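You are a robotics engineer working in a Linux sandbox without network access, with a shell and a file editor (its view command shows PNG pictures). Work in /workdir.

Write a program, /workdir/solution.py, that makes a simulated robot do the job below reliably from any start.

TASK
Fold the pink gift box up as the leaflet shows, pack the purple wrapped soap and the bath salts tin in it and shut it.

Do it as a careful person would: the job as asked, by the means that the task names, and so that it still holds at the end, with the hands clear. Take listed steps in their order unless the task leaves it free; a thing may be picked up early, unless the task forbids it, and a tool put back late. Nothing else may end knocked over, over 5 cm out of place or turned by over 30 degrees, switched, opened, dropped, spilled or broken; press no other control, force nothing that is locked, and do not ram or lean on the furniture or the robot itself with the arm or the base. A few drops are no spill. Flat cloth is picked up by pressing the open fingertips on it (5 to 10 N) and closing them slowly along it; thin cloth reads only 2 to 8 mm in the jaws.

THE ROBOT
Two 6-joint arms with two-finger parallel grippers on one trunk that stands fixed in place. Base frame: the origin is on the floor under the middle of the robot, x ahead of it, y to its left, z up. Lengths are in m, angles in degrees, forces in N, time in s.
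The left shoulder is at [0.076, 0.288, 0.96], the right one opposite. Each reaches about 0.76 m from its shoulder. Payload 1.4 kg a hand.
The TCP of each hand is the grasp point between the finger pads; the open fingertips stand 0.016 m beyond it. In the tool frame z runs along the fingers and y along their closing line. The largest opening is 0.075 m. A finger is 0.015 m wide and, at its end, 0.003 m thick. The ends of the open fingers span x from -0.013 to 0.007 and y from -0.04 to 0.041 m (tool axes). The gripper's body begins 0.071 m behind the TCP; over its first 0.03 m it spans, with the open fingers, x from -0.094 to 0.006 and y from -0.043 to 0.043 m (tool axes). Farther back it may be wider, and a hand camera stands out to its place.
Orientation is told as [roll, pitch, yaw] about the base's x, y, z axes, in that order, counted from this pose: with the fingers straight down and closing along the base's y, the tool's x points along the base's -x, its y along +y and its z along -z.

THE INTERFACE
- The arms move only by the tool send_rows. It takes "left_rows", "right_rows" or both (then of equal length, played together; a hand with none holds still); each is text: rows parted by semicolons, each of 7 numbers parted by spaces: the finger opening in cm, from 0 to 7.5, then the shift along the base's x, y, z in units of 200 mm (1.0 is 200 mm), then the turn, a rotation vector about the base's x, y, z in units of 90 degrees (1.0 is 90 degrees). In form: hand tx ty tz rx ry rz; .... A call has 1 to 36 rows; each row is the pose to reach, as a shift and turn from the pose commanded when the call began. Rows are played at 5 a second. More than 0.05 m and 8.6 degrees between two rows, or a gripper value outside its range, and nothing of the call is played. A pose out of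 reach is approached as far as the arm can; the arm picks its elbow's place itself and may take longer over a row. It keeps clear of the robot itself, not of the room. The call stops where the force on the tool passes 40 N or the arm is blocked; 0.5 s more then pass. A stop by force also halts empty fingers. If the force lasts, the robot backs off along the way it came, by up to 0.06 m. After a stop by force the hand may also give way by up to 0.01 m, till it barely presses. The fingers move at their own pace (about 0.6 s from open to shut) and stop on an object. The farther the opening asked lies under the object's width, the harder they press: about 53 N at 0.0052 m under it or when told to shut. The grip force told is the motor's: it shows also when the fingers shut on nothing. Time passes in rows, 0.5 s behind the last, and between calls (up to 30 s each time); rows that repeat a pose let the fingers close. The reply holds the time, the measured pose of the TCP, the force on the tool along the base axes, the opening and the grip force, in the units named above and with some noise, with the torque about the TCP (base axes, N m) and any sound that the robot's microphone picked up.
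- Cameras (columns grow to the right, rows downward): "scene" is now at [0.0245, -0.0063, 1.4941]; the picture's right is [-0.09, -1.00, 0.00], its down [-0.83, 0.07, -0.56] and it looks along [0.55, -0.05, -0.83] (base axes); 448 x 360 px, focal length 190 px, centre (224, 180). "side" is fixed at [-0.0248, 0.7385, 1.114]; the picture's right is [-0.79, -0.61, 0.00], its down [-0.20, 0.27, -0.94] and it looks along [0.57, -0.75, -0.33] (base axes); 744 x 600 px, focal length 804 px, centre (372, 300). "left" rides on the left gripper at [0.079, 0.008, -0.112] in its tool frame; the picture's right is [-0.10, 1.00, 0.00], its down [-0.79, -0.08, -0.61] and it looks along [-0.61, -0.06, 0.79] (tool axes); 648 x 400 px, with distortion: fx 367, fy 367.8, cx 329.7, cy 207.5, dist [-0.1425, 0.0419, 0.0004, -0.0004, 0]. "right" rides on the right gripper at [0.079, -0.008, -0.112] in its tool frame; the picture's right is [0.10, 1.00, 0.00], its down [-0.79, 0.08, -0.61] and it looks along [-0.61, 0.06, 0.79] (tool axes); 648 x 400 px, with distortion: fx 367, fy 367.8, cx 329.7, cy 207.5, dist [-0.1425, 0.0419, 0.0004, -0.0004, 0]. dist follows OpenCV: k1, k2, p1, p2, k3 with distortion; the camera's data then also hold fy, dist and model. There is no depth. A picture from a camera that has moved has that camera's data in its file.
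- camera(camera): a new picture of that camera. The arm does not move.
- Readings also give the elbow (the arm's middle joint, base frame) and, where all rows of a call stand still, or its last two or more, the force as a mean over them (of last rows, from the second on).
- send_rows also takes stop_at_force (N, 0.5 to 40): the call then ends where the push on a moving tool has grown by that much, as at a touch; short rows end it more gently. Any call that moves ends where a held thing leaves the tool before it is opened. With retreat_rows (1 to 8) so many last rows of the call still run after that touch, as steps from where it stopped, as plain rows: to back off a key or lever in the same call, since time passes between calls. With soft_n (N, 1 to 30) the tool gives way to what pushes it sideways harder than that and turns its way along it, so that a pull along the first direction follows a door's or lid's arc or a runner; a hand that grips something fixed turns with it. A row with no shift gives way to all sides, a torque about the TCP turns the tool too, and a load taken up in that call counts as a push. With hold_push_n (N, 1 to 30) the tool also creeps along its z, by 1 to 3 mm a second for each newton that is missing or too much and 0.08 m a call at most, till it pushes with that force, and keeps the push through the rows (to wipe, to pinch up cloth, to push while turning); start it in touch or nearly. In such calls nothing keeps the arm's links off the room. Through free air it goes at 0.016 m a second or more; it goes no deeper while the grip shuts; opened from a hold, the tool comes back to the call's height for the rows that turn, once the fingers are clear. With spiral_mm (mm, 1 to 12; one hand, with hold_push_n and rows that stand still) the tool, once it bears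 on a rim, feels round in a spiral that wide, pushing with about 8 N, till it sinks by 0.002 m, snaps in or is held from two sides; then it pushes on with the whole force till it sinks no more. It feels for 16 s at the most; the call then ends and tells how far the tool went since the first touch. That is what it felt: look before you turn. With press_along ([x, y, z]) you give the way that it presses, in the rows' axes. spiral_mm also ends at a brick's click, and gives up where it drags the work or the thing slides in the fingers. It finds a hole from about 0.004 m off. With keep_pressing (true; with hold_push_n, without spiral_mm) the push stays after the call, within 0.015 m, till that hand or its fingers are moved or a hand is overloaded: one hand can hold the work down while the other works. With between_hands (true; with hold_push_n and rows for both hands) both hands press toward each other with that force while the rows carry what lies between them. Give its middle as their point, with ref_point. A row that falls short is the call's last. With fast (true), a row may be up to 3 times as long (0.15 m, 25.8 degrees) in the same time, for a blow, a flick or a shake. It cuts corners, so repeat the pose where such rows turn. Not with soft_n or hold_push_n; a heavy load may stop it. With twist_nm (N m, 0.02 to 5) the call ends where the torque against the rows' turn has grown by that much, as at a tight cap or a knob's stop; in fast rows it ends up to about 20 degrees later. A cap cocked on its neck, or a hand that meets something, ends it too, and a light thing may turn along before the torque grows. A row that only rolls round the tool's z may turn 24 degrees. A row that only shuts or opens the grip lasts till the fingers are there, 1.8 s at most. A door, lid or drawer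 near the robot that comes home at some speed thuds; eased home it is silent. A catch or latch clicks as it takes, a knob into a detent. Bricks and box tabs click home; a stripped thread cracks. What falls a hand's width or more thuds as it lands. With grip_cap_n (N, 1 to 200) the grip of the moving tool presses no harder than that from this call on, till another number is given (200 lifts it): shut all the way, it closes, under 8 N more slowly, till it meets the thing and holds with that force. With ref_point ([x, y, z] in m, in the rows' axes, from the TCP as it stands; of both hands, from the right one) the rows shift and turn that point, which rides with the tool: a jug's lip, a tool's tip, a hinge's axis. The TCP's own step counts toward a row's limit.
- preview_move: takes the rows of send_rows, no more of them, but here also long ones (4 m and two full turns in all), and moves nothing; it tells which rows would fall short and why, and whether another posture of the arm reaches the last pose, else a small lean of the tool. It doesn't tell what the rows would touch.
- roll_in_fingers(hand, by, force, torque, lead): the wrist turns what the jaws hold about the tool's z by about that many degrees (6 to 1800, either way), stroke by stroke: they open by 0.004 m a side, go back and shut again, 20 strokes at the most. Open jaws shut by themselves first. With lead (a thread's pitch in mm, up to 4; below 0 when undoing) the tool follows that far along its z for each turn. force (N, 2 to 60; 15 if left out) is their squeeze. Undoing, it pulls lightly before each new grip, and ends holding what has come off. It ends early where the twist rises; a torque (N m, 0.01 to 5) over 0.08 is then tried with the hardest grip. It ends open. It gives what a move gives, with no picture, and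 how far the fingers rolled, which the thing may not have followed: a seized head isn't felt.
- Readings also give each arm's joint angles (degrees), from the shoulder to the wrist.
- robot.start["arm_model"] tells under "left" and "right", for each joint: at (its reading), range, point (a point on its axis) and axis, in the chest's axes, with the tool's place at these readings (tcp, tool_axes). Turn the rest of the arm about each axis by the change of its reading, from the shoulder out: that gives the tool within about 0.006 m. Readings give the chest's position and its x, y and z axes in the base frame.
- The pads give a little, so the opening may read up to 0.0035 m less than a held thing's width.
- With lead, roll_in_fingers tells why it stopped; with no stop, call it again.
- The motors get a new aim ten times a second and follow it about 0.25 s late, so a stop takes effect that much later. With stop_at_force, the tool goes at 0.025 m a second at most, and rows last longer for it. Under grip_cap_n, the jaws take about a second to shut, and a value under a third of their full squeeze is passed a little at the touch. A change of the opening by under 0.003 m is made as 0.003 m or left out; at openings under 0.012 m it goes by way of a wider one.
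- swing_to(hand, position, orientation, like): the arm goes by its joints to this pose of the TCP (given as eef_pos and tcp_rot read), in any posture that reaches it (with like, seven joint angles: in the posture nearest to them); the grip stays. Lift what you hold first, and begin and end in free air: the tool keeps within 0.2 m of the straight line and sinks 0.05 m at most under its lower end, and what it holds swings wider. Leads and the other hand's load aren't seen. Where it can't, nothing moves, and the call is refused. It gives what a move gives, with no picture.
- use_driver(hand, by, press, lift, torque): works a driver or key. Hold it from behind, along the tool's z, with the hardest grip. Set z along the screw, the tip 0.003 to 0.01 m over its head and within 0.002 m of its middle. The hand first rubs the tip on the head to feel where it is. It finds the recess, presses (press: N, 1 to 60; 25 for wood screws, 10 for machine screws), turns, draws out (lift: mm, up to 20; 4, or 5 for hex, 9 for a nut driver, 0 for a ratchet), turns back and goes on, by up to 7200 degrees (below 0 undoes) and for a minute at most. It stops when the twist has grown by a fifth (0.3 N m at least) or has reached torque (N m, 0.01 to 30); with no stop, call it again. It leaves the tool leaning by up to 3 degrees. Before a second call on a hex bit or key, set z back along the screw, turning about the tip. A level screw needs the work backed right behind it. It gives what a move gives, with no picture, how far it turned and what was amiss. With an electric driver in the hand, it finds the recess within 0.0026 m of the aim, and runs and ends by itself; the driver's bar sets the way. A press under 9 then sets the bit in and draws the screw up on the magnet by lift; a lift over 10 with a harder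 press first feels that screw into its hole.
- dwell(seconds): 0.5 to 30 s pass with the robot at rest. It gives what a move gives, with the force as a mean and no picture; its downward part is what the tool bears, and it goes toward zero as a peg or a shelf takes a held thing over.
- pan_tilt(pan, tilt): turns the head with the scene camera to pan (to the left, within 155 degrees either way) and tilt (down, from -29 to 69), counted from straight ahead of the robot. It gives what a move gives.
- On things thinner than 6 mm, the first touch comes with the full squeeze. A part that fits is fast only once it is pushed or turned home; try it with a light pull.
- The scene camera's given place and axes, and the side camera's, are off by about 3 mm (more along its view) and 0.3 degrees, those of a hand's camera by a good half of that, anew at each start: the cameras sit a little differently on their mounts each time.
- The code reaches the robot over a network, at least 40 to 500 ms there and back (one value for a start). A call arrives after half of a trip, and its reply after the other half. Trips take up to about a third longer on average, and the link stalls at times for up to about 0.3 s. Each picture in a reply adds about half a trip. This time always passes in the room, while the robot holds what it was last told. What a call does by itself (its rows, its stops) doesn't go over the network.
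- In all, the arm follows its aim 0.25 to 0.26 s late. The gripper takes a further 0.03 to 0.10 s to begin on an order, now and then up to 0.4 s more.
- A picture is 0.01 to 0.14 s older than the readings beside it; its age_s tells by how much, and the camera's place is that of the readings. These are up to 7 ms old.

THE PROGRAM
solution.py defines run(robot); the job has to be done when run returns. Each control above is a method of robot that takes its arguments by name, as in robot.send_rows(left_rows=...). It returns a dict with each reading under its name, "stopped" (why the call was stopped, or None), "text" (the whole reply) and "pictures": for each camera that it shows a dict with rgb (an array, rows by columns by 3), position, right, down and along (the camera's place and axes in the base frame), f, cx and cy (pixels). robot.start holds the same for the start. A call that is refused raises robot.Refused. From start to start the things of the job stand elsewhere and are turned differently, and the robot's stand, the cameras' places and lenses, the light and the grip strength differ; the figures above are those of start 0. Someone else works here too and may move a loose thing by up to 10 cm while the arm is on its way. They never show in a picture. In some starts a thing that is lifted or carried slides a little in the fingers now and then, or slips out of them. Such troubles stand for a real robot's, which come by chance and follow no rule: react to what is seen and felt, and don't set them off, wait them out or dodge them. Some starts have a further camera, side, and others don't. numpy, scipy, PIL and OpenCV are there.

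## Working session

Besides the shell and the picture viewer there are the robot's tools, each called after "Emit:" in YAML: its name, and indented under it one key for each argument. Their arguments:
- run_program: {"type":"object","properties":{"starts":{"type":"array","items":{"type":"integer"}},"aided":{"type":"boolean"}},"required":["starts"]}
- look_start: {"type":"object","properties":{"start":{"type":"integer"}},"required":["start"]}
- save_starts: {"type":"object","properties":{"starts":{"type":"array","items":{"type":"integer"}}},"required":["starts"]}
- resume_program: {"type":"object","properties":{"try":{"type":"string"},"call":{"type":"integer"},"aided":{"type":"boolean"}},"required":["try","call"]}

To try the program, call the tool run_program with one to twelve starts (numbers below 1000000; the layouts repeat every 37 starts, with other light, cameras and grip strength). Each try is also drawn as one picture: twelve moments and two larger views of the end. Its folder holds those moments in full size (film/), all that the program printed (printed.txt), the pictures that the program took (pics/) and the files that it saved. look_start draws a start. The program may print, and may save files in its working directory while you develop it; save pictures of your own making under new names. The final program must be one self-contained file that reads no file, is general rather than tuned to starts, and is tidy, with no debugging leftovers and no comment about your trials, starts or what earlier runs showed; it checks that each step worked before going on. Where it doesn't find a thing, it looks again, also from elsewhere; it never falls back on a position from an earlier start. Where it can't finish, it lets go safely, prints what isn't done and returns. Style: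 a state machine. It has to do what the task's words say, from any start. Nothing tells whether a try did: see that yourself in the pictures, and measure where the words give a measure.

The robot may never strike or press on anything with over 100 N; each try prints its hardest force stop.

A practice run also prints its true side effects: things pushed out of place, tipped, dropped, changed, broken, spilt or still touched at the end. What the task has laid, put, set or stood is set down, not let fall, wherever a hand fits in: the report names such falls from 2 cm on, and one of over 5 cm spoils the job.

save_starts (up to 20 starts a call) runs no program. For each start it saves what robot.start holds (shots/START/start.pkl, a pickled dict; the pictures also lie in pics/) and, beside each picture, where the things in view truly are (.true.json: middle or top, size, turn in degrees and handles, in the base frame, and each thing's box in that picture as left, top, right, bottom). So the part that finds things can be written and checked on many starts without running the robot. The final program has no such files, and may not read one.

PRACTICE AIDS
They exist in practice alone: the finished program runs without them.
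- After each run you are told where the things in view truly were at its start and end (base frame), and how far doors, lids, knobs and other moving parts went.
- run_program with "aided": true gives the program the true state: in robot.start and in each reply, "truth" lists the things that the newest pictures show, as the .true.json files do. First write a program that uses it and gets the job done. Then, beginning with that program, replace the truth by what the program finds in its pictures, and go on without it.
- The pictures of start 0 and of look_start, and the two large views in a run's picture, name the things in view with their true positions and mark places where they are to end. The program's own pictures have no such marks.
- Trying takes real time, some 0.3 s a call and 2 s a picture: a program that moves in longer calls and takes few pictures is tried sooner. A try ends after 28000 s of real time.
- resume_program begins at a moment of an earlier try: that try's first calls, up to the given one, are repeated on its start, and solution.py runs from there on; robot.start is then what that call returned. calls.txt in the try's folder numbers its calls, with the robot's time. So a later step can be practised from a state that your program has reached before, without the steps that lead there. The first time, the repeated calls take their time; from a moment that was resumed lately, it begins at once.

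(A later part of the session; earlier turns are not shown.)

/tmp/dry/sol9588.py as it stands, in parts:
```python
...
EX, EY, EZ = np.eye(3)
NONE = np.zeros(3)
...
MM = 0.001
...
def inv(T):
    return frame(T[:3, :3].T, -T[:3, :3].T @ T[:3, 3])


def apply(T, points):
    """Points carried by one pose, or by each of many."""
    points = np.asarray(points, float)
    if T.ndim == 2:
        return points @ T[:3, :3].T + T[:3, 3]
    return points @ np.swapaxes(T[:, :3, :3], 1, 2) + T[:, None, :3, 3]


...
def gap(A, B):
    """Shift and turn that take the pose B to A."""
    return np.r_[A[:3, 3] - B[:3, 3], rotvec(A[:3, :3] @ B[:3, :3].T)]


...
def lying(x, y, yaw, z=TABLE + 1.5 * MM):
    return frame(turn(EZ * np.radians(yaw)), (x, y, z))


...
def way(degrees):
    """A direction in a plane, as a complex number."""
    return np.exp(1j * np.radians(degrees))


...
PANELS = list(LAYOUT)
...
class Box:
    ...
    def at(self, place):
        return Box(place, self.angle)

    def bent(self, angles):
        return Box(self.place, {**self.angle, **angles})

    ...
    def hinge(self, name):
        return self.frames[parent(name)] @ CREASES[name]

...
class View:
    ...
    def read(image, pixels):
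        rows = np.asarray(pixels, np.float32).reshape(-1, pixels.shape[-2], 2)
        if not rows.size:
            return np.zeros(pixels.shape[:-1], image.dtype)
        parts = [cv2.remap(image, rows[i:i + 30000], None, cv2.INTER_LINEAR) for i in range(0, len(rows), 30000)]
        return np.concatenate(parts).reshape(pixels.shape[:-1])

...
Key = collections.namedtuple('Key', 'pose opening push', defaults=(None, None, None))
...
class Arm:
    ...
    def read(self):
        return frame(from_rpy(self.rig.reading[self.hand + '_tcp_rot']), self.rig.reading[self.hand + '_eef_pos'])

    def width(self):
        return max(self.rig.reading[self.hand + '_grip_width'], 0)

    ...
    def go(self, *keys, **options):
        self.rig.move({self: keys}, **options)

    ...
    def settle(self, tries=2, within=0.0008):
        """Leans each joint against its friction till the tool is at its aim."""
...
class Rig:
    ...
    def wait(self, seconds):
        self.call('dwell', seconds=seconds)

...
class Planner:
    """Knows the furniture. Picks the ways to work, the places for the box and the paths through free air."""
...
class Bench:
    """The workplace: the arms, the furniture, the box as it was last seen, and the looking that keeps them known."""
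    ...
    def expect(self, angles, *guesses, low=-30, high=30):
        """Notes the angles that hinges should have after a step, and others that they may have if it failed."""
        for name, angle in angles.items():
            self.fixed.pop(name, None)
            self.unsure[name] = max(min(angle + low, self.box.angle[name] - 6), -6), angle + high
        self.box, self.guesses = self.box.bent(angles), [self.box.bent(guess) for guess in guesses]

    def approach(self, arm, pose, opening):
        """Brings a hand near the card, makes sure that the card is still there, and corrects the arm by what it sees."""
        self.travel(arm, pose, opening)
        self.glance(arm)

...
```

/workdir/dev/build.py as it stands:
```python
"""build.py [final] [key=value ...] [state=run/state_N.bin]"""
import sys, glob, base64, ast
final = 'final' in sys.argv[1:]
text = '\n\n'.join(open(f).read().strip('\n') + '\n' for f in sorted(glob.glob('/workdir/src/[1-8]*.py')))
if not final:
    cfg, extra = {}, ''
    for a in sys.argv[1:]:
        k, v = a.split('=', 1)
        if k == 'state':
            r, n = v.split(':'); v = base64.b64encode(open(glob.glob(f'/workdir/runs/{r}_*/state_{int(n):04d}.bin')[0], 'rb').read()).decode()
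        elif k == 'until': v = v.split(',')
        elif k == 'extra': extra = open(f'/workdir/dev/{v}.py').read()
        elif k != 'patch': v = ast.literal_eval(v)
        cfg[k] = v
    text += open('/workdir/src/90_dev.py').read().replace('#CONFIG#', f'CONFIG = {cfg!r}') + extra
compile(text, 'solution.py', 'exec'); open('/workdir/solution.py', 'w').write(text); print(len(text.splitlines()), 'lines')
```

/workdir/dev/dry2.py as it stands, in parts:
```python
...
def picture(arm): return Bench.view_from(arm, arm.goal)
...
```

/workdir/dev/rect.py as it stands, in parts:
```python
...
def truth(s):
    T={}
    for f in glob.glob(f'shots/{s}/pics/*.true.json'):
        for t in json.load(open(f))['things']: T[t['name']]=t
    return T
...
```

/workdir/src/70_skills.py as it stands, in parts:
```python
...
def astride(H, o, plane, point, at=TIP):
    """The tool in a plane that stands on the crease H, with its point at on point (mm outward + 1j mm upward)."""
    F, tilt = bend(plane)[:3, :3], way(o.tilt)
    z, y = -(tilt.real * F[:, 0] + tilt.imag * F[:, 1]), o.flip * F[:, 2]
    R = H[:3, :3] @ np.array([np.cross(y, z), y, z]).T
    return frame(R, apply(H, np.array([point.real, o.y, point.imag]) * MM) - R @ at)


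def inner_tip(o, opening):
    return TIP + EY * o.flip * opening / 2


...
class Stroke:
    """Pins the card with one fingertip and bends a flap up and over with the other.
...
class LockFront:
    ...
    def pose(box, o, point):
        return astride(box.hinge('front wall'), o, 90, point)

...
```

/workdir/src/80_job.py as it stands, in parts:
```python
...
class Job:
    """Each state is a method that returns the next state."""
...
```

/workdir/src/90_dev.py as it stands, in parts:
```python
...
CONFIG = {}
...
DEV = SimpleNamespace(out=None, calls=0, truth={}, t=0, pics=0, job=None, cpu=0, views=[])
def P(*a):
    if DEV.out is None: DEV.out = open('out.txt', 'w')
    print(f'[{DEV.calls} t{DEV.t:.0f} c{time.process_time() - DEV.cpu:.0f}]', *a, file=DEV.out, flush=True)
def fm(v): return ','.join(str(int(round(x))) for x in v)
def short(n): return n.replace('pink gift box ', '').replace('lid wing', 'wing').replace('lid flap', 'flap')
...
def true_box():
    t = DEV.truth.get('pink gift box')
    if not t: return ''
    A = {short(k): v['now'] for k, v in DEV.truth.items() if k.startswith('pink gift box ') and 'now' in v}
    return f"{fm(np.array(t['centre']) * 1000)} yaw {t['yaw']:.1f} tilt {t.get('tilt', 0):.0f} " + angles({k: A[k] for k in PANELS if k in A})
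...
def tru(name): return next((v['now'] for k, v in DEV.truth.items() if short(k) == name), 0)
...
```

```bash
cd /workdir; for r in 069 070; do grep -v glance runs/${r}_start2/out.txt | cut -c1-150 | sed 's/^\[[^]]*\] *//' | head -42; grep -o "^CONFIG = .*" runs/${r}_start2/solution.py 2>/dev/null | sed "s/'state': '[^']*'//" | tail -1; echo; done
```

```text
== WORK fold the left side left flip=1 tilt=0 y=0 most=35 cost=0.00
down                   a= -0.0 lean  -2.1 w 74.5 g 0.0 pin [-16.2  -0.1  -0.9] out [58.3 -0.2 -3.6] card 0,0,0 F -1,0,6 cmd -12,3,-24,1
near                   a=  0.0 lean  -1.6 w 65.5 g 0.0 pin [-13.4  -0.3  -0.9] out [52.1 -0.2 -2.7] card 1,0,0 F 4,1,4 cmd -9,3,-13,1,2
pin                    a=  0.0 lean  -1.7 w 65.5 g 0.1 pin [-14.3   1.3  -2.1] out [51.2  1.5 -4. ] card 1,0,0 F 1,1,15 cmd -31,10,-49,
squeeze 67.6           a=  0.2 lean  -1.7 w 63.8 g 7.8 pin [-13.    1.3  -2.1] out [50.7  1.5 -4. ] card 1,0,0 F 1,-1,16 cmd -32,10,-49
5 1.2 67.5             a=  4.3 lean   1.7 w 63.5 g 6.5 pin [-12.5   0.7  -1.8] out [51.   0.8  0.1] card 1,0,0 F 4,0,16 cmd -28,11,-47,
10 4.9 67.3            a=  8.8 lean   5.1 w 63.5 g 5.3 pin [-13.1   1.3  -1.5] out [50.2  1.4  4.2] card 1,0,0 F 4,-1,15 cmd -36,10,-46
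14 8.5 67.0            a=  0.1 lean   8.8 w 62.2 g 0.0 pin [-13.3   0.7  -1.3] out [48.1  0.8  8.2] card 1,0,0 F 2,0,16 cmd -44,10,-46,
19 12.2 66.6           a=  0.1 lean  11.3 w 45.7 g 0.0 pin [-11.8   1.2  -1.6] out [33.   1.1  7.4] card 2,1,0 F -1,0,16 cmd -47,10,-45
24 15.9 66.2           a=  0.1 lean  14.8 w 45.7 g 0.1 pin [-11.9   1.   -1.3] out [32.3  0.9 10.4] card 2,1,0 F 2,1,15 cmd -50,8,-41,4
free                   a=  0.1 lean  12.0 w 73.7 g 0.0 pin [-16.1  -0.5  71.3] out [56.  -0.  86.7] card 2,1,1 F 0,0,-1 cmd 3,-1,8,0,-
TRUE 428,263,722 yaw -177.0 tilt 0 
== WORK fold the left side left flip=1 tilt=0 y=0 most=35 cost=0.00
down                   a=  0.1 lean  -2.1 w 73.7 g 0.1 pin [-14.2   1.2  -1.1] out [59.4  1.2 -3.8] card 0,0,-1 F -1,1,7 cmd -12,2,-24
near                   a=  0.3 lean  -1.6 w 64.8 g 1.1 pin [-12.4   1.   -0.8] out [52.4  1.  -2.6] card 1,0,-1 F 2,1,5 cmd -10,2,-14,
pin                    a=  0.4 lean  -1.6 w 64.8 g 1.4 pin [-13.1   2.2  -1.8] out [51.7  2.2 -3.6] card 1,0,-1 F 4,0,16 cmd -32,9,-50
squeeze 67.6           a=  0.5 lean  -1.5 w 61.7 g 5.3 pin [-10.8   2.1  -1.7] out [50.8  2.2 -3.3] card 1,0,-1 F 3,0,16 cmd -33,9,-50
4 0.8 67.5             a=  4.3 lean   1.6 w 61.5 g 5.1 pin [-10.5   1.9  -1.3] out [51.   1.9  0.4] card 1,0,-1 F 4,0,16 cmd -28,10,-4
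8 3.9 67.3             a=  7.9 lean   4.5 w 61.5 g 3.9 pin [-10.7   2.   -1.3] out [50.6  1.9  3.6] card 1,0,-1 F 4,1,16 cmd -35,10,-4
12 7.1 67.1            a=  0.0 lean   7.3 w 47.5 g 0.0 pin [-7.8  2.6 -1.4] out [39.3  2.6  4.7] card 1,0,-1 F 2,1,16 cmd -39,9,-46,4,
16 10.3 66.9           a=  0.0 lean  10.1 w 47.5 g 0.0 pin [-8.   2.4 -1.3] out [38.7  2.3  7.1] card 1,0,-1 F 4,1,14 cmd -46,9,-45,4,
20 13.5 66.5           a=  0.0 lean  13.3 w 47.5 g 0.1 pin [-8.5  2.8 -1.1] out [37.7  2.8  9.8] card 1,0,-1 F 3,0,13 cmd -52,8,-44,3,
24 16.7 66.1           a=  0.0 lean  16.6 w 47.5 g 0.1 pin [-8.9  2.8 -1. ] out [36.6  2.8 12.6] card 1,0,-1 F 2,1,13 cmd -54,6,-42,3,
free                   a=  0.0 lean  11.6 w 73.0 g 0.1 pin [-18.    0.1  72.5] out [53.5  0.5 87.2] card 1,0,0 F -1,0,-1 cmd 5,-1,8,0,
TRUE 429,263,722 yaw -177.0 tilt 0 
== WORK fold the left side left flip=1 tilt=0 y=0 most=35 cost=0.00
down                   a=  0.0 lean  -2.1 w 73.0 g 0.1 pin [-14.3   1.8  -1.1] out [58.6  1.9 -3.8] card 0,0,0 F -1,-1,7 cmd -14,4,-25
near                   a=  0.0 lean  -1.5 w 67.0 g 0.0 pin [-12.2   1.2  -0.8] out [54.8  1.2 -2.6] card 0,0,-1 F 4,0,4 cmd -12,5,-14,
pin                    a=  0.0 lean  -1.3 w 67.0 g 0.1 pin [-12.6   1.9  -1.8] out [54.4  1.9 -3.3] card 0,0,-1 F 4,0,15 cmd -34,12,-5
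squeeze 67.6           a=  0.2 lean  -1.5 w 62.0 g 6.1 pin [-10.9   2.   -2.2] out [51.1  1.9 -3.8] card 0,0,-1 F 3,-1,16 cmd -33,12,-
4 0.8 67.5             a=  3.8 lean   1.5 w 62.0 g 5.2 pin [-10.6   1.6  -1.8] out [51.4  1.5 -0.2] card 0,0,-1 F 3,-1,16 cmd -28,13,-
8 3.9 67.3             a=  7.6 lean   4.5 w 61.7 g 4.5 pin [-10.7   1.5  -1.6] out [50.8  1.4  3.2] card 0,0,-1 F 3,0,16 cmd -36,12,-4
12 7.1 67.1            a=  0.0 lean   7.0 w 45.5 g 0.0 pin [-8.   1.4 -1.6] out [37.1  1.1  3.9] card 2,0,-1 F 1,0,16 cmd -38,11,-45,4
17 10.3 66.8           a=  0.0 lean   9.7 w 45.5 g 0.1 pin [-8.2  1.5 -1.4] out [36.6  1.2  6.3] card 2,0,-1 F 2,0,17 cmd -46,10,-45,4
21 13.5 66.5           a=  0.0 lean  13.3 w 45.5 g 0.1 pin [-8.7  1.3 -1.5] out [35.6  0.9  8.9] card 2,0,-1 F 2,0,14 cmd -51,9,-44,4,
25 16.7 66.1           a=  0.0 lean  16.3 w 45.5 g 0.0 pin [-8.8  1.3 -1.3] out [34.9  1.  11.5] card 2,0,-1 F 3,0,13 cmd -54,8,-41,4,
free                   a=  0.0 lean  11.9 w 72.5 g 0.0 pin [-18.1   0.1  70.6] out [52.8  0.1 85.6] card 1,0,0 F 1,0,-1 cmd 5,-1,9,0,-
TRUE 430,263,722 yaw -177.0 tilt 0 
STOP
END 430,263,722 yaw -177.0 tilt 0  {'fold the left side': 3} setbacks 0
CONFIG = {, 'extra': 'x1', 'push': 18, 'cap': 7, 'light': 6, 'time': 75, 'moves': 0, 'pics': 0, 'save': 0}

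== WORK fold the left side left flip=1 tilt=0 y=0 most=42 cost=0.05
down             a= -0.0 lean  -4.9 w 74.5 g 0.1 bite 6.4 pin [-17.6   0.7   1.9] card 0,0,0 F -6,1,9 cmd -16,6,-31
near             a= -0.0 lean  -3.5 w 65.5 g 0.0 bite 4.0 pin [-10.3   0.5   0.1] card 0,0,0 F 4,0,6 cmd -17,5,-21
pin              a=  0.0 lean  -1.9 w 65.5 g 0.1 bite 2.2 pin [-11.3   0.8  -2.2] card 0,0,0 F 4,0,16 cmd -40,12,-50
squeeze 67.6     a=  0.0 lean  -1.9 w 62.2 g 0.0 bite 2.0 pin [-11.1   1.1  -2.1] card 0,0,0 F 4,-1,16 cmd -38,12,-50
5 1.2 67.5       a=  4.6 lean   1.8 w 60.2 g 5.9 bite 2.2 pin [-10.3   1.2  -2.1] card 0,0,0 F 4,-1,16 cmd -28,12,-47
10 4.8 67.3      a=  8.7 lean   5.6 w 56.5 g 6.0 bite 2.2 pin [-7.8  1.3 -1.6] card -1,0,0 F 4,0,15 cmd -38,11,-46
14 8.4 67.0      a= 12.3 lean   8.7 w 56.3 g 5.7 bite 2.4 pin [-8.4 -0.1 -1.6] card -1,0,0 F 3,0,16 cmd -46,11,-46
19 12.1 66.6     a=  0.0 lean  12.6 w 52.0 g 0.1 bite -11.4 pin [-6.5  0.6 -1.4] card -3,0,0 F 3,0,15 cmd -54,10,-46
free             a=  0.0 lean  11.8 w 74.0 g 0.0 bite -15.1 pin [-17.3  -0.5  70.5] card -5,0,0 F 1,0,-2 cmd 4,0,9
TRUE 421,262,721 yaw -176.0 tilt 0 
== WORK fold the left side left flip=1 tilt=0 y=0 most=42 cost=0.05
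down             a=  0.0 lean  -4.1 w 74.0 g 0.1 bite 5.2 pin [-15.    0.6   1.3] card 0,0,0 F -4,0,8 cmd -18,5,-30
near             a=  0.0 lean  -3.0 w 66.0 g 0.0 bite 3.4 pin [-8.6  0.6 -0.4] card 0,0,0 F 3,0,7 cmd -19,4,-20
pin              a=  0.0 lean  -1.3 w 65.8 g 0.0 bite 1.4 pin [-9.4  1.1 -1.7] card 0,0,0 F 5,0,16 cmd -42,10,-49
squeeze 67.6     a=  0.0 lean  -1.5 w 62.5 g 0.0 bite 1.6 pin [-9.   1.2 -2. ] card 1,0,0 F 4,-1,16 cmd -41,10,-49
5 1.2 67.5       a=  0.0 lean   2.3 w 59.5 g 0.1 bite -2.4 pin [-8.2  0.1 -1.7] card 1,0,0 F 4,0,16 cmd -30,12,-46
9 4.8 67.3       a=  0.0 lean   5.5 w 56.5 g 0.1 bite -5.5 pin [-8.1 -0.3 -1.7] card 1,0,0 F 3,1,17 cmd -37,12,-45
14 8.4 67.0      a=  0.0 lean   8.9 w 53.0 g 0.0 bite -8.2 pin [-8.1 -0.6 -1.3] card 1,0,0 F 4,0,14 cmd -44,12,-44
19 12.1 66.7     a=  0.0 lean  12.1 w 49.8 g 0.1 bite -10.5 pin [-8.2 -0.3 -1.3] card 2,0,0 F 2,1,14 cmd -52,11,-44
free             a=  0.0 lean  11.9 w 73.0 g 0.0 bite -15.0 pin [-16.9  -1.3  71. ] card 1,0,1 F -1,0,-2 cmd 4,1,9
TRUE 422,262,722 yaw -176.0 tilt 0 
== WORK fold the left side left flip=1 tilt=0 y=0 most=42 cost=0.05
down             a=  0.0 lean  -4.8 w 72.7 g 0.1 bite 6.1 pin [-18.2   1.2   1.6] card 0,0,0 F -4,0,8 cmd -15,6,-30
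near             a=  0.0 lean  -3.8 w 65.8 g 0.1 bite 4.4 pin [-12.9   1.7   0.6] card 0,0,0 F 3,0,7 cmd -15,5,-21
pin              a=  0.0 lean  -2.4 w 65.8 g 0.0 bite 2.8 pin [-13.8   1.8  -2.1] card 0,0,-1 F 5,0,16 cmd -38,12,-49
squeeze 67.6     a=  0.0 lean  -2.5 w 63.5 g 5.3 bite 2.8 pin [-13.4   1.5  -2.4] card 1,0,-1 F 4,-1,16 cmd -37,12,-49
5 1.2 67.5       a=  5.5 lean   1.9 w 60.7 g 6.8 bite 2.9 pin [-10.6   1.   -2.1] card 0,0,-1 F 3,-1,17 cmd -29,13,-46
9 4.8 67.3       a=  9.9 lean   5.4 w 60.5 g 5.8 bite 3.1 pin [-10.7   0.2  -1.8] card 0,0,-1 F 3,0,15 cmd -37,12,-45
14 8.4 67.0      a=  0.3 lean   8.9 w 55.5 g 0.2 bite -8.3 pin [-8.2  0.7 -1.9] card -2,0,-1 F 2,0,16 cmd -46,10,-44
19 12.1 66.6     a=  0.3 lean  12.4 w 52.0 g 0.1 bite -10.9 pin [-8.4  0.9 -1.7] card -2,0,-1 F 2,1,14 cmd -52,10,-44
free             a=  0.3 lean  11.7 w 73.2 g 0.1 bite -14.6 pin [-17.9  -0.5  71.2] card -2,0,0 F -1,0,-2 cmd 5,0,8
TRUE 420,262,722 yaw -175.0 tilt 0 
STOP
END 420,262,722 yaw -175.0 tilt 0  {'fold the left side': 3} setbacks 0
CONFIG = {, 'extra': 'x2', 'push': 18, 'cap': 200, 'low': 6, 'time': 60, 'moves': 0, 'pics': 0, 'save': 0}
```

```bash
cd /workdir; cat > dev/x4.py <<'EOF'

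def true_look(b):
    arm = b.arms['left']; v = b.rig.picture(); t = DEV.truth['pink gift box']
    b.box = b.box.bent({short(k): v['now'] for k, v in DEV.truth.items() if short(k) in PANELS and 'now' in v}).at(lying(*t['centre'][:2], t['yaw']))
    b.unsure, b.guesses = {}, []; P('TRUE', true_box())
Bench.look = true_look
TRIALS = list(CONFIG['trials'])
NAMES = {'r': 'right side', 'l': 'left side', 'f': 'flap', 'rw': 'right wing', 'lw': 'left wing'}
def open_steps(job):
    if not TRIALS: raise Stop
    CONFIG.update(TRIALS[0][1]); job.tries.clear()
    return [Stroke(NAMES[TRIALS[0][0]])]
Job.open_steps = open_steps
Planner.station = lambda *a: None
old_do = Stroke.do
def pinch(self, bench, o):
    P('   ', TRIALS.pop(0))
    arm, start = o.arm, bench.box.angle[self.name]
    if start > 36: return old_do(self, bench, o)
    span = ((self.length - 1.5j) * way(start + 2.4)).real
    def key(lean, behind, opening=None, height=0, push=None):
        opening = span + behind if opening is None else opening
        return Key(astride(bench.box.hinge(self.name), o, 90 + lean, -behind + (1.5 + height) * 1j, inner_tip(o, opening * MM)), opening * MM, push)
    bench.approach(arm, *key(-3.5, 12, span + 20, 30 + self.length * way(start).imag)[:2])
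    H = bench.box.hinge(self.name); c0 = np.array(DEV.truth['pink gift box']['centre']); out = H[:3, 0]
    def note(s):
        tips = [apply(inv(H) @ arm.pose(), inner_tip(o, m * arm.width())) * 1000 for m in (1, -1)]
        z = -(H[:3, :3].T @ arm.pose()[:3, 2]); a = tru(self.name)
        P(f'   {s:7} a={a:5.1f} lean {np.degrees(np.arctan2(-z[0], z[2])):5.1f} w {arm.width() * 1000 - span:.1f} g {bench.rig.reading[arm.hand + "_grip_force"]} bite {self.length * way(a).imag - tips[1][2] + tips[0][2]:.1f} pin', tips[0].round(0),
          'card', fm(H[:3, :3].T @ (DEV.truth['pink gift box']['centre'] - c0) * 1000), 'F', fm(H[:3, :3].T @ bench.rig.reading[arm.hand + '_force']), 'cmd', fm([np.linalg.norm(gap(arm.commanded, arm.read())[:3]) * 1000]))
    bench.expect({self.name: start + 15}, high=25)
    arm.go(key(-3.5, 12, span + 20, 8), step=0.015, hold=1)
    arm.settle(1, 0.002)
    arm.go(key(-3.5, 12, span + 20), Key(push=-10 * EZ), step=0.004); note('down')
    b = CONFIG['b']
    arm.go(key(-3.5, b + 3.2), hold=1); note('near')
    arm.contact = inner_tip(o, span * 0.8 * MM)
    push = -CONFIG['P'] * EZ - CONFIG['F'] * out
    arm.go(key(-2.4, b + 3.2, push=-CONFIG['P'] * EZ)); note('pin')
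    arm.go(key(-2.4, b, push=push), hold=1); note('squeeze')
    arm.contact = inner_tip(o, span * 1.0 * MM)
    leans = np.linspace(-2.4, o.most, 13)[1:]
    for part in np.array_split(np.arange(12), CONFIG['parts']):
        arm.go(*(key(leans[i], b - CONFIG['rate'] * (leans[i] + 2.4)) for i in part), turn_step=8, hold=part[-1] == 11); note(f'{leans[part[-1]]:.0f}')
        if tru(self.name) < start + leans[part[-1]] - 20: break
    else:
        bench.rig.wait(8); note('held')
    arm.go(key(15, 3, span + 3), key(10, 8, span + 20, push=NONE), key(10, 8, span + 20, 70))
Stroke.do = pinch
Stroke.behind = lambda self, start: min(52, 67.5 - self.length * way(start).real) if start > 36 else 4
EOF
python3 dev/build.py state=067:28 extra=x4 moves=0 "trials=[('l',dict(b=4,P=22,F=4,rate=0.22,parts=6)),('r',dict(parts=1)),('l',{}),('r',dict(parts=4)),('f',dict(parts=4))]" 2>&1 | tail -1; sed -i 's/elif k != .patch.: v = ast.literal_eval(v)/elif k != "patch": v = eval(v)/' dev/build.py; python3 dev/build.py state=067:28 extra=x4 moves=0 "trials=[('l',dict(b=4,P=22,F=4,rate=0.22,parts=6)),('r',dict(parts=1)),('l',{}),('r',dict(parts=4)),('f',dict(parts=4))]"
```

```text
ValueError: malformed node or string on line 1: <ast.Call object at 0x7f8114bcae50>
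2401 lines
```

Emit:
resume_program:
  try: "067_start2"
  call: 28
  aided: true

```text
start 2: the program ran to its end; ended at 87 s after 8 calls; force stops 0; side effects: wj gift is still touched; picture: runs/075_start2/film.png
truly, at the start (base frame, m): pink gift box middle [0.426, 0.262, 0.721], turned -176.0 degrees; purple wrapped soap middle [0.491, -0.143, 0.734], turned -78.0 degrees; pink gift box inside top [0.426, 0.261, 0.723], turned -176.0 degrees; bath salts tin middle [0.406, -0.155, 0.734], turned -82.0 degrees; pink gift box right back ear middle [0.326, 0.159, 0.721], turned to 0.0 degrees (shut 90.0, open 0.0); pink gift box right side middle [0.319, 0.256, 0.721], turned to -0.0 degrees (shut 90.0, open 0.0); pink gift box right lid wing middle [0.342, 0.064, 0.721], turned to 0.0 degrees (shut 90.0, open 0.0); pink gift box back wall middle [0.432, 0.165, 0.721], turned to -0.0 degrees (shut 90.0, open 0.0); pink gift box right front ear middle [0.313, 0.353, 0.721], turned to -0.0 degrees (shut 90.0, open 0.0); pink gift box lid middle [0.438, 0.073, 0.721], turned to 0.0 degrees (shut 90.0, open 0.0); pink gift box front wall middle [0.42, 0.359, 0.721], turned to -0.0 degrees (shut 90.0, open 0.0); pink gift box wall top middle [0.418, 0.388, 0.721], turned to -0.0 degrees (shut 90.0, open 0.0); pink gift box lid flap middle [0.444, -0.014, 0.721], turned to 0.0 degrees (shut 90.0, open 0.0); pink gift box left back ear middle [0.539, 0.173, 0.721], turned to 0.0 degrees (shut 90.0, open 0.0); pink gift box inner wall middle [0.416, 0.417, 0.721], turned to -0.0 degrees (shut 90.0, open 0.0); pink gift box left side middle [0.533, 0.269, 0.721], turned to -0.0 degrees (shut 90.0, open 0.0)
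truly, at the end (base frame, m): pink gift box middle [0.427, 0.263, 0.721], turned -176.0 degrees; purple wrapped soap middle [0.491, -0.143, 0.734], turned -78.0 degrees; pink gift box inside top [0.427, 0.261, 0.723], turned -176.0 degrees; bath salts tin middle [0.406, -0.155, 0.734], turned -82.0 degrees; pink gift box left side middle [0.534, 0.269, 0.722], turned to 0.0 degrees (shut 90.0, open 0.0); pink gift box left front ear middle [0.528, 0.366, 0.722], turned to 0.0 degrees (shut 90.0, open 0.0); pink gift box left back ear middle [0.54, 0.173, 0.722], turned to 0.0 degrees (shut 90.0, open 0.0); pink gift box front wall middle [0.421, 0.36, 0.722], turned to 0.0 degrees (shut 90.0, open 0.0); pink gift box back wall middle [0.433, 0.165, 0.722], turned to 0.0 degrees (shut 90.0, open 0.0); pink gift box wall top middle [0.419, 0.388, 0.722], turned to -0.0 degrees (shut 90.0, open 0.0); pink gift box inner wall middle [0.417, 0.417, 0.722], turned to -0.0 degrees (shut 90.0, open 0.0); pink gift box left lid wing middle [0.535, 0.076, 0.722], turned to 0.0 degrees (shut 90.0, open 0.0); pink gift box right side middle [0.32, 0.256, 0.722], turned to 0.0 degrees (shut 90.0, open 0.0); pink gift box lid middle [0.439, 0.074, 0.722], turned to -0.0 degrees (shut 90.0, open 0.0); gift box leaflet middle [0.714, 0.143, 0.853], turned -96.0 degrees; pink gift box right front ear middle [0.314, 0.353, 0.722], turned to 0.0 degrees (shut 90.0, open 0.0)
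truly, parts that move: pink gift box right back ear turns from 90 (shut) to 0 (open) degrees: 0 at the start, 0 to 0 on the way, 0 at the end; pink gift box right side turns from 90 (shut) to 0 (open) degrees: -0 at the start, -0 to -0 on the way, 0 at the end; pink gift box right lid wing turns from 90 (shut) to 0 (open) degrees: 0 at the start, 0 to 0 on the way, 0 at the end; pink gift box back wall turns from 90 (shut) to 0 (open) degrees: -0 at the start, -0 to -0 on the way, 0 at the end; pink gift box right front ear turns from 90 (shut) to 0 (open) degrees: -0 at the start, -0 to -0 on the way, 0 at the end; pink gift box lid turns from 90 (shut) to 0 (open) degrees: 0 at the start, 0 to 0 on the way, -0 at the end; pink gift box front wall turns from 90 (shut) to 0 (open) degrees: -0 at the start, -0 to -0 on the way, 0 at the end; pink gift box wall top turns from 90 (shut) to 0 (open) degrees: -0 at the start, -0 to -0 on the way, -0 at the end
CRASH    ~~~~~^^^^^^^^^^^^^^^^^
  File "solution.py", line 873, in move
    self.play({arm: arm.commands(path + path[-1:] * hold) for arm, path in paths.items()}, carrying, options)
                                        ~~~~~~~~~~^~~~~~
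TypeError: can't multiply sequence by non-int of type 'numpy.bool'
```

```bash
cd /workdir; grep -v glance runs/075_start2/out.txt | cut -c1-170 | sed 's/^\[[^]]*\] *//'
```

```text
== WORK fold the left side left flip=1 tilt=0 y=0 most=42 cost=0.05
('l', {'b': 4, 'P': 22, 'F': 4, 'rate': 0.22, 'parts': 6})
down    a= -0.0 lean  -3.4 w 20.3 g 0.0 bite 4.3 pin [-12.   1.  -0.] card 0,0,0 F 1,1,12 cmd 46
near    a=  0.0 lean  -2.4 w 7.3 g 0.0 bite 2.5 pin [-3.  1. -1.] card 1,0,0 F 3,-1,7 cmd 36
pin     a=  0.0 lean  -1.1 w 7.3 g 0.1 bite 1.1 pin [-3.  1. -2.] card 1,0,0 F -2,1,19 cmd 73
squeeze a=  0.0 lean  -2.4 w 4.1 g 0.1 bite 2.3 pin [-5.  1. -2.] card 1,1,0 F 1,0,16 cmd 75
CRASH Traceback (most recent call last):
  File "solution.py", line 2348, in run
    DEV.job.run()
    ~~~~~~~~~~~^^
  File "solution.py", line 2079, in run
    state = state()
  File "solution.py", line 2192, in work
    self.skill.do(self.bench, *self.picks)
    ~~~~~~~~~~~~~^^^^^^^^^^^^^^^^^^^^^^^^^
  File "solution.py", line 2395, in pinch
    arm.go(*(key(leans[i], b - CONFIG['rate'] * (leans[i] + 2.4)) for i in part), turn_step=8, hold=part[-1] == 11); note(f'{leans[part[-1]]:.0f}')
    ~~~~~~^^^^^^^^^^^^^^^^^^^^^^^^^^^^^^^^^^^^^^^^^^^^^^^^^^^^^^^^^^^^^^^^^^^^^^^^^^^^^^^^^^^^^^^^^^^^^^^^^^^^^^^^^
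  File "solution.py", line 766, in go
    self.rig.move({self: keys}, **options)
    ~~~~~~~~~~~~~^^^^^^^^^^^^^^^^^^^^^^^^^
  File "solution.py", line 2262, in move
    try: _move(self, keys, **k)
         ~~~~~^^^^^^^^^^^^^^^^^
  File "solution.py", line 873, in move
    self.play({arm: arm.commands(path + path[-1:] * hold) for arm, path in paths.items()}, carrying, options)
                                        ~~~~~~~~~~^~~~~~
TypeError: can't multiply sequence by non-int of type 'numpy.bool'

END 427,263,721 yaw -176.0 tilt 0  {'fold the left side': 1} setbacks 0
```

```bash
cd /workdir; python3 - <<'EOF'
p='/workdir/dev/x4.py'; s=open(p).read()
s=s.replace("hold=part[-1] == 11","hold=int(part[-1] == 11)")
s=s.replace("""    arm.go(key(-3.5, 12, span + 20), Key(push=-10 * EZ), step=0.004); note('down')
    b = CONFIG['b']
    arm.go(key(-3.5, b + 3.2), hold=1); note('near')
    arm.contact = inner_tip(o, span * 0.8 * MM)
    push = -CONFIG['P'] * EZ - CONFIG['F'] * out
    arm.go(key(-2.4, b + 3.2, push=-CONFIG['P'] * EZ)); note('pin')
""","""    arm.contact = inner_tip(o, 0.022)
    arm.go(key(-3.5, 13, span + 20), Key(push=-14 * EZ), step=0.004); note('down')
    b = CONFIG['b']
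    arm.go(key(-3.5, b + 3.2, push=-14 * EZ - 2 * out), hold=1); note('near')
    arm.contact = inner_tip(o, span * 0.7 * MM)
    push = -CONFIG['P'] * EZ - CONFIG['F'] * out
""").replace("key(-2.4, b, push=push), hold=1)", "key(-3, b + 3.2, push=push), key(-3, b), hold=1)").replace("12, span + 20", "13, span + 20")
open(p,'w').write(s)
EOF
python3 dev/build.py state=067:28 extra=x4 moves=0 "trials=[('l',dict(b=4,P=22,F=4,rate=0.22,parts=6)),('r',dict(parts=1)),('l',{}),('r',dict(parts=4)),('f',dict(parts=4))]"
```

```text
2401 lines
```

Emit:
resume_program:
  try: "067_start2"
  call: 28
  aided: true

```text
start 2: the program ran to its end; ended at 198 s after 57 calls; force stops 0; side effects: none; picture: runs/076_start2/film.png
truly, at the start (base frame, m): pink gift box middle [0.426, 0.262, 0.721], turned -176.0 degrees; purple wrapped soap middle [0.491, -0.143, 0.734], turned -78.0 degrees; pink gift box inside top [0.426, 0.261, 0.723], turned -176.0 degrees; bath salts tin middle [0.406, -0.155, 0.734], turned -82.0 degrees; pink gift box right back ear middle [0.326, 0.159, 0.721], turned to 0.0 degrees (shut 90.0, open 0.0); pink gift box right side middle [0.319, 0.256, 0.721], turned to -0.0 degrees (shut 90.0, open 0.0); pink gift box right lid wing middle [0.342, 0.064, 0.721], turned to 0.0 degrees (shut 90.0, open 0.0); pink gift box back wall middle [0.432, 0.165, 0.721], turned to -0.0 degrees (shut 90.0, open 0.0); pink gift box right front ear middle [0.313, 0.353, 0.721], turned to -0.0 degrees (shut 90.0, open 0.0); pink gift box lid middle [0.438, 0.073, 0.721], turned to 0.0 degrees (shut 90.0, open 0.0); pink gift box front wall middle [0.42, 0.359, 0.721], turned to -0.0 degrees (shut 90.0, open 0.0); pink gift box wall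 top middle [0.418, 0.388, 0.721], turned to -0.0 degrees (shut 90.0, open 0.0); pink gift box lid flap middle [0.444, -0.014, 0.721], turned to 0.0 degrees (shut 90.0, open 0.0); pink gift box left back ear middle [0.539, 0.173, 0.721], turned to 0.0 degrees (shut 90.0, open 0.0); pink gift box inner wall middle [0.416, 0.417, 0.721], turned to -0.0 degrees (shut 90.0, open 0.0); pink gift box left side middle [0.533, 0.269, 0.721], turned to -0.0 degrees (shut 90.0, open 0.0)
truly, at the end (base frame, m): pink gift box middle [0.418, 0.264, 0.722], turned -175.0 degrees; purple wrapped soap middle [0.491, -0.143, 0.734], turned -78.0 degrees; pink gift box inside top [0.419, 0.263, 0.723], turned -175.0 degrees; bath salts tin middle [0.406, -0.155, 0.734], turned -82.0 degrees; pink gift box lid flap middle [0.441, -0.012, 0.722], turned to 0.1 degrees (shut 90.0, open 0.0); pink gift box lid middle [0.434, 0.076, 0.722], turned to 0.0 degrees (shut 90.0, open 0.0); pink gift box right lid wing middle [0.338, 0.065, 0.722], turned to 0.1 degrees (shut 90.0, open 0.0); black soap tray middle [0.449, -0.149, 0.724], turned -82.0 degrees; pink gift box left lid wing middle [0.53, 0.08, 0.722], turned to 0.0 degrees (shut 90.0, open 0.0); pink gift box back wall middle [0.426, 0.167, 0.722], turned to -0.0 degrees (shut 90.0, open 0.0); pink gift box right back ear middle [0.324, 0.159, 0.735], turned to 0.0 degrees (shut 90.0, open 0.0); pink gift box left back ear middle [0.533, 0.176, 0.722], turned to 0.0 degrees (shut 90.0, open 0.0); pink gift box right side middle [0.316, 0.256, 0.735], turned to 32.9 degrees (shut 90.0, open 0.0); pink gift box left side middle [0.525, 0.273, 0.722], turned to 0.0 degrees (shut 90.0, open 0.0); gift box leaflet middle [0.714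, 0.143, 0.853], turned -96.0 degrees; pink gift box front wall middle [0.411, 0.361, 0.722], turned to 0.0 degrees (shut 90.0, open 0.0)
truly, parts that move: pink gift box right back ear turns from 90 (shut) to 0 (open) degrees: 0 at the start, 0 to 0 on the way, 0 at the end; pink gift box right side turns from 90 (shut) to 0 (open) degrees: -0 at the start, -0 to 63.7 on the way, 32.9 at the end; pink gift box right lid wing turns from 90 (shut) to 0 (open) degrees: 0 at the start, 0 to 0.1 on the way, 0.1 at the end; pink gift box back wall turns from 90 (shut) to 0 (open) degrees: -0 at the start, -0 to -0 on the way, -0 at the end; pink gift box right front ear turns from 90 (shut) to 0 (open) degrees: -0 at the start, -0 to 0.1 on the way, 0.1 at the end; pink gift box lid turns from 90 (shut) to 0 (open) degrees: 0 at the start, 0 to 0 on the way, 0 at the end; pink gift box front wall turns from 90 (shut) to 0 (open) degrees: -0 at the start, -0 to -0 on the way, 0 at the end; pink gift box wall top turns from 90 (shut) to 0 (open) degrees: -0 at the start, -0 to -0 on the way, -0 at the end
```

```bash
cd /workdir; grep -v glance runs/076_start2/out.txt | cut -c1-170 | sed 's/^\[[^]]*\] *//'
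```

```text
== WORK fold the left side left flip=1 tilt=0 y=0 most=42 cost=0.05
('l', {'b': 4, 'P': 22, 'F': 4, 'rate': 0.22, 'parts': 6})
down    a= -0.0 lean  -3.7 w 20.3 g 0.1 bite 4.6 pin [-15.   2.  -0.] card 0,0,0 F -4,0,16 cmd 59
near    a=  0.0 lean  -3.0 w 7.3 g 0.5 bite 3.1 pin [-5.  2. -2.] card 0,0,0 F 2,-1,13 cmd 65
squeeze a=  0.0 lean  -3.2 w 3.8 g 0.0 bite 3.1 pin [-6.  2. -2.] card 0,0,0 F 2,-1,15 cmd 75
5       a=  0.0 lean   4.6 w 3.6 g 0.1 bite -4.4 pin [-6.  0. -2.] card 0,0,0 F 5,0,14 cmd 69
12      a=  0.0 lean  11.2 w 0.3 g 0.1 bite -10.0 pin [-6. -1. -1.] card 1,1,0 F 5,0,10 cmd 67
20      a=  0.0 lean  18.6 w 0.3 g 0.0 bite -16.4 pin [-6. -0. -1.] card 1,1,0 F 4,-1,11 cmd 67
27      a=  0.0 lean  25.6 w -3.2 g 0.1 bite -20.7 pin [-5. -1. -1.] card 1,1,0 F 1,1,11 cmd 67
TRUE 423,262,722 yaw -176.0 tilt 0 
== WORK fold the right side left flip=-1 tilt=-15 y=0 most=42 cost=0.30
('r', {'parts': 1})
down    a=  0.0 lean  -2.4 w 20.0 g 0.0 bite 2.8 pin [-11.  -2.   0.] card 0,0,0 F -1,-1,18 cmd 37
near    a=  0.1 lean  -2.4 w 7.8 g 4.2 bite 2.4 pin [-6. -2. -0.] card 3,0,-1 F 4,-1,16 cmd 28
squeeze a=  0.1 lean  -2.4 w 5.3 g 9.3 bite 2.3 pin [-4. -3. -1.] card 3,0,-1 F 2,0,24 cmd 43
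42      a= 43.9 lean  41.1 w -4.5 g 9.8 bite 4.8 pin [ 2. -1. -0.] card 3,0,-1 F 5,-1,19 cmd 77
held    a= 43.9 lean  41.1 w -4.5 g 10.4 bite 4.8 pin [ 2. -1. -0.] card 2,0,-1 F 5,0,18 cmd 77
TRUE 423,262,722 yaw -176.0 tilt 0 rs=18
== WORK fold the left side left flip=1 tilt=0 y=0 most=42 cost=0.05
('l', {})
down    a=  0.0 lean  -3.5 w 20.0 g 0.2 bite 4.4 pin [-14.   2.  -0.] card 0,0,0 F -2,1,17 cmd 59
near    a=  0.0 lean  -3.0 w 7.3 g 1.1 bite 3.1 pin [-5.  1. -2.] card 0,0,-1 F 2,0,15 cmd 65
squeeze a=  0.0 lean  -3.5 w 3.8 g 0.1 bite 3.4 pin [-6.  2. -2.] card 0,0,0 F -1,1,16 cmd 75
42      a=  0.0 lean  40.1 w -7.0 g 0.0 bite -28.4 pin [-4.  1. -0.] card 1,0,-1 F -5,3,18 cmd 79
TRUE 421,261,722 yaw -176.0 tilt 0 rs=18
== WORK fold the right side left flip=-1 tilt=-15 y=0 most=42 cost=0.28
('r', {'parts': 4})
down    a= 17.7 lean  -2.6 w 18.9 g 0.1 bite 18.3 pin [-9. -2. -1.] card 0,0,0 F -1,-1,17 cmd 40
near    a= 17.7 lean  -2.8 w 7.4 g 1.6 bite 18.0 pin [-4. -3. -1.] card 3,-1,-1 F 2,2,16 cmd 28
squeeze a= 18.1 lean  -2.3 w 6.2 g 11.8 bite 17.8 pin [-4. -3. -2.] card 3,-1,-1 F 3,1,22 cmd 42
9       a= 30.6 lean   8.5 w 3.1 g 9.1 bite 18.2 pin [-2. -2. -2.] card 3,-1,-1 F 7,-1,22 cmd 46
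20      a= 42.2 lean  19.4 w -0.1 g 7.0 bite 18.1 pin [-1. -2. -2.] card 3,-1,-1 F 6,-1,22 cmd 61
31      a= 52.8 lean  29.9 w -2.1 g 5.7 bite 17.5 pin [ 1. -1. -1.] card 3,-1,-1 F 5,0,22 cmd 77
42      a= 63.7 lean  41.2 w -4.1 g 13.5 bite 16.5 pin [ 2. -1. -1.] card 3,-1,-1 F 5,-2,18 cmd 77
held    a= 63.7 lean  41.1 w -4.1 g 13.4 bite 16.6 pin [ 2. -1. -1.] card 3,-1,-1 F 5,-1,18 cmd 77
TRUE 419,261,722 yaw -175.0 tilt 0 rs=33
== WORK fold the flap left flip=1 tilt=0 y=-20 most=42 cost=0.25
('f', {'parts': 4})
down    a=  0.0 lean  -3.5 w 19.8 g 0.0 bite 3.7 pin [-13. -19.  -2.] card 0,0,0 F 0,2,16 cmd 55
near    a=  0.0 lean  -3.3 w 7.9 g 0.9 bite 2.9 pin [ -9. -17.  -3.] card 2,0,0 F 4,3,13 cmd 52
squeeze a=  0.2 lean  -3.5 w 5.6 g 9.7 bite 3.1 pin [ -9. -18.  -4.] card 1,0,0 F 3,1,18 cmd 76
9       a= 11.8 lean   7.0 w 3.1 g 9.1 bite 3.1 pin [ -8. -17.  -3.] card 0,0,0 F 5,3,15 cmd 67
20      a=  0.0 lean  18.2 w -0.4 g 0.1 bite -13.1 pin [ -6. -17.  -3.] card -1,0,0 F 4,2,12 cmd 67
31      a=  0.0 lean  28.5 w -4.2 g 0.1 bite -18.2 pin [ -6. -17.  -2.] card 0,0,0 F 2,2,12 cmd 66
TRUE 418,264,722 yaw -175.0 tilt 0 rs=33
STOP
END 418,264,722 yaw -175.0 tilt 0 rs=33 {'fold the flap': 1} setbacks 0
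```

```bash
cd /workdir; python3 - <<'EOF'
p='/workdir/dev/x4.py'; s=open(p).read()
a=s.index("    arm.go(key(-3.5, 13, span + 20, 8)"); b=s.index("    arm.contact = inner_tip(o, span * 1.0")
s=s[:a]+'''    low, b = CONFIG['low'], CONFIG['b']
    arm.go(key(low, 14, span + 20, 8), step=0.015, hold=1)
    arm.settle(1, 0.002)
    arm.go(key(low, 14, span + 20), Key(push=-14 * EZ), step=0.004); note('down')
    arm.go(key(low, b + 3.2, push=-14 * EZ - CONFIG['F'] * out), hold=1); note('near')
    arm.contact = inner_tip(o, span * CONFIG['share'] * MM)
    arm.go(key(low, b + 3.2, push=-CONFIG['P'] * EZ - CONFIG['F'] * out), key(low, b), hold=1); note('squeeze')
'''+s[b:]
s=s.replace("        if tru(self.name) < start + leans[part[-1]] - 20: break","        if tru(self.name) < start + leans[part[-1]] - 10: break")
open(p,'w').write(s)
EOF
python3 dev/build.py state=067:28 extra=x4 moves=0 "trials=[('l',dict(b=5,P=24,F=4,rate=0.25,parts=4,low=-5,share=0.45)),('f',{}),('lw',{}),('rw',{}),('l',dict(parts=1)),('f',{}),('l',{})]"; cat src/15_arm.py
```

```text
2399 lines
# ---------------------------------------------------------------- the arms' shape

TIP = np.array([0, 0, 0.016])
# Along a finger: z, least x, greatest x and thickness, in the tool frame.
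FINGER = np.array([(-71, -94, 8, 29), (-65, -90, 8, 27), (-52, -60, 8, 23), (-40, -38, 8, 19), (-30, -28, 7.5, 16),
                   (-20, -20, 7, 13), (-10, -15, 6.5, 10), (0, -11, 6, 7), (8, -8, 5.5, 5), (16, -5, 5, 3)]) * MM
TRUNK = Block(np.eye(4), (-0.2, -0.15, 0.3), (0.125, 0.15, 1.5))
SHELF = Block(np.eye(4), (-0.12, -0.42, 0.79), (0.16, 0.42, 0.86))


@functools.lru_cache(64)
def hand_parts(opening):
    """Points on the two fingers, the gripper's body, its motor and its camera, in the tool frame."""
    finger = np.array([(x, y, z) for z, x0, x1, thick in FINGER[1:]
                       for x in np.linspace(x0, x1, 2 + int((x1 - x0) / 0.022))
                       for y in (opening / 2, min(opening / 2 + thick, 0.05))])
    body = [(x, y, z) for x in (-94, -69, -44, -19, 6) for y in (-44, -22, 0, 22, 44) for z in (-71, -92)]
    motor = [(-44 + 30 * d.real, 30 * d.imag, z) for d in way(np.arange(8) * 45) for z in (-120, -150, -175, -197)]
    camera = [(82 + x, y, -122 + z) for x, z in ((-20, 0), (20, 0), (0, 20), (0, -20)) for y in (-22, 22)]
    camera += [(x, 0, -126) for x in (0, 20, 40)]
    return finger, finger * [1, -1, 1], np.array(body) * MM, np.array(motor) * MM, np.array(camera) * MM


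def hand_distance(points, opening):
    """Roughly how far points in the tool frame lie outside the hand."""
    x, y, z = points[..., 0], np.abs(points[..., 1]), points[..., 2]
    x0, x1, thick = (np.interp(z, FINGER[:, 0], column) for column in FINGER.T[1:])
    fingers = [(x0 - x) * np.interp(z, (-0.05, -0.02), (0.5, 0.9)), x - x1, opening / 2 - y,
               y - np.minimum(opening / 2 + thick, 0.05), z - 0.016, -0.075 - z]
    body = [np.abs(x + 0.044) - 0.05, y - 0.044, np.abs(z + 0.083) - 0.012]
    motor = [np.hypot(x + 0.044, y) - 0.03, np.abs(z + 0.145) - 0.052]
    camera = [np.abs(x - 0.082) - 0.02, y - 0.022, np.abs(z + 0.122) - 0.02]
    return functools.reduce(np.minimum, [functools.reduce(np.maximum, part) for part in (fingers, body, motor, camera)])


class Chain:
    """Kinematics of one arm."""

    def __init__(self, model, chest):
        self.used = [i for i, (low, high) in enumerate(model['range']) if high > low]
        self.zero = np.radians(model['at'])[self.used]
        self.low, self.high = np.radians(model['range'])[self.used].T
        self.point = np.array(model['point'])[self.used] + chest
        self.axis = np.array([unit(model['axis'][i]) for i in self.used])
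        self.tool = frame(square(model['tool_axes']), np.add(model['tcp'], chest))

    def adjusted(self, offsets, moved):
        """The chain with offsets on its joints' readings, and moved as a whole."""
        chain = copy.copy(self)
        chain.zero, chain.tool = self.zero - offsets, moved @ self.tool
        chain.point, chain.axis = apply(moved, self.point), self.axis @ moved[:3, :3].T
        return chain

    def links(self, joints):
        """For many postures, how each link has moved from where the model has it."""
        T, links = np.eye(4), []
        for point, axis, angle in zip(self.point, self.axis, (np.atleast_2d(joints) - self.zero).T[..., None, None]):
            K, M = np.cross(np.eye(3), axis), np.tile(np.eye(4), (len(angle), 1, 1))
            M[:, :3, :3] += np.sin(angle) * K + (1 - np.cos(angle)) * (K @ K)
            M[:, :3, 3] = point - M[:, :3, :3] @ point
            T = T @ M
            links.append(T)
        return links

    def poses(self, joints):
        return self.links(joints)[-1] @ self.tool

    def jacobian(self, joints):
        links = np.array(self.links(joints))[:, 0]
        axes = np.einsum('kij,kj->ki', links[:, :3, :3], self.axis)
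        points = np.einsum('kij,kj->ki', links[:, :3, :3], self.point) + links[:, :3, 3]
        return np.c_[np.cross(axes, (links[-1] @ self.tool)[:3, 3] - points), axes].T

    def wrist(self):
        return self.point[5] + self.axis[5] * ((self.point[4] - self.point[5]) @ self.axis[5])

    def solve(self, poses):
        """Joint angles for many poses, and how far (m) each is out of reach."""
        def signed(a, b, axis):
            return np.arctan2(np.sum(np.cross(a, b) * axis, -1), np.sum(a * b, -1))

        sign, (_, side0, _, _, fifth0, sixth0) = np.sign(self.axis[0, 2]), self.axis
        up = self.axis[0] * sign
        out0 = np.cross(side0, up)
        p = (np.r_[self.point[1:4], [self.wrist()]] - self.point[0]) @ (out0 + 1j * up)
        M = np.asarray(poses) @ inv(self.tool)
        R = M[:, :3, :3]
        wrist, sixth = R @ self.wrist() + M[:, :3, 3] - self.point[0], R @ sixth0
        pan = np.arctan2(wrist @ side0, wrist @ out0)[:, None]
        out, side = np.cos(pan) * out0 + np.sin(pan) * side0, np.cos(pan) * side0 - np.sin(pan) * out0
        fifth = np.cross(side, sixth) * np.sign(np.cross(side0, sixth0) @ fifth0)
        fifth /= np.linalg.norm(fifth, axis=1)[:, None] + 1e-12
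        pitch = (np.sum(fifth * out, 1) + 1j * fifth @ up) / (fifth0 @ (out0 + 1j * up))
        span = np.sum(wrist * out, 1) + 1j * wrist @ up - (p[3] - p[2]) * pitch - p[0]
        a, b, c = abs(p[1] - p[0]), abs(p[2] - p[1]), abs(span)
        elbow = span / c * a * np.exp(1j * np.arccos(np.clip((a * a + c * c - b * b) / (2 * a * c), -1, 1)))
        upper, fore = elbow / (p[1] - p[0]), (span - elbow) / (p[2] - p[1])
        joints = self.zero + np.c_[pan * sign, -np.angle(upper), -np.angle(fore / upper), -np.angle(pitch / fore),
                                   signed(np.cross(fifth, side), sixth, fifth)
                                   - signed(np.cross(fifth0, side0), sixth0, fifth0), signed(fifth, R @ fifth0, sixth)]
        middle = (self.low + self.high) / 2
        return (joints - middle + np.pi) % (2 * np.pi) - np.pi + middle, np.maximum(c - a - b, 0)

    def ease(self, poses):
        """Joint angles for many poses, and how far they are from their limits: 1 is ample, below 0 is too near."""
        joints, short = self.solve(poses)
        low = np.degrees(joints - self.low) - [0, 0, 20, 0, 15, 0]
        high = np.degrees(self.high - joints) - [0, 0, 15, 0, 15, 0]
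        return joints, np.minimum(low, high).min(1) / 10 - 100 * short

    def body(self, joints, opening):
        """Points of the hand, then centres of spheres along the wrist and the forearm; with their radii."""
        links, hand, wrist = self.links(joints), np.vstack(hand_parts(opening)), self.wrist()
        out = unit(self.point[4] - wrist)
        points = np.concatenate([apply(links[5] @ self.tool, hand),
                                 apply(links[3], [wrist + out * 0.035, wrist + out * 0.06]),
                                 apply(links[2], np.linspace(self.point[2], self.point[3], 6))], 1)
        return points, np.r_[np.zeros(len(hand)), 0.033, 0.033, [0.038] * 5, 0.045]
```

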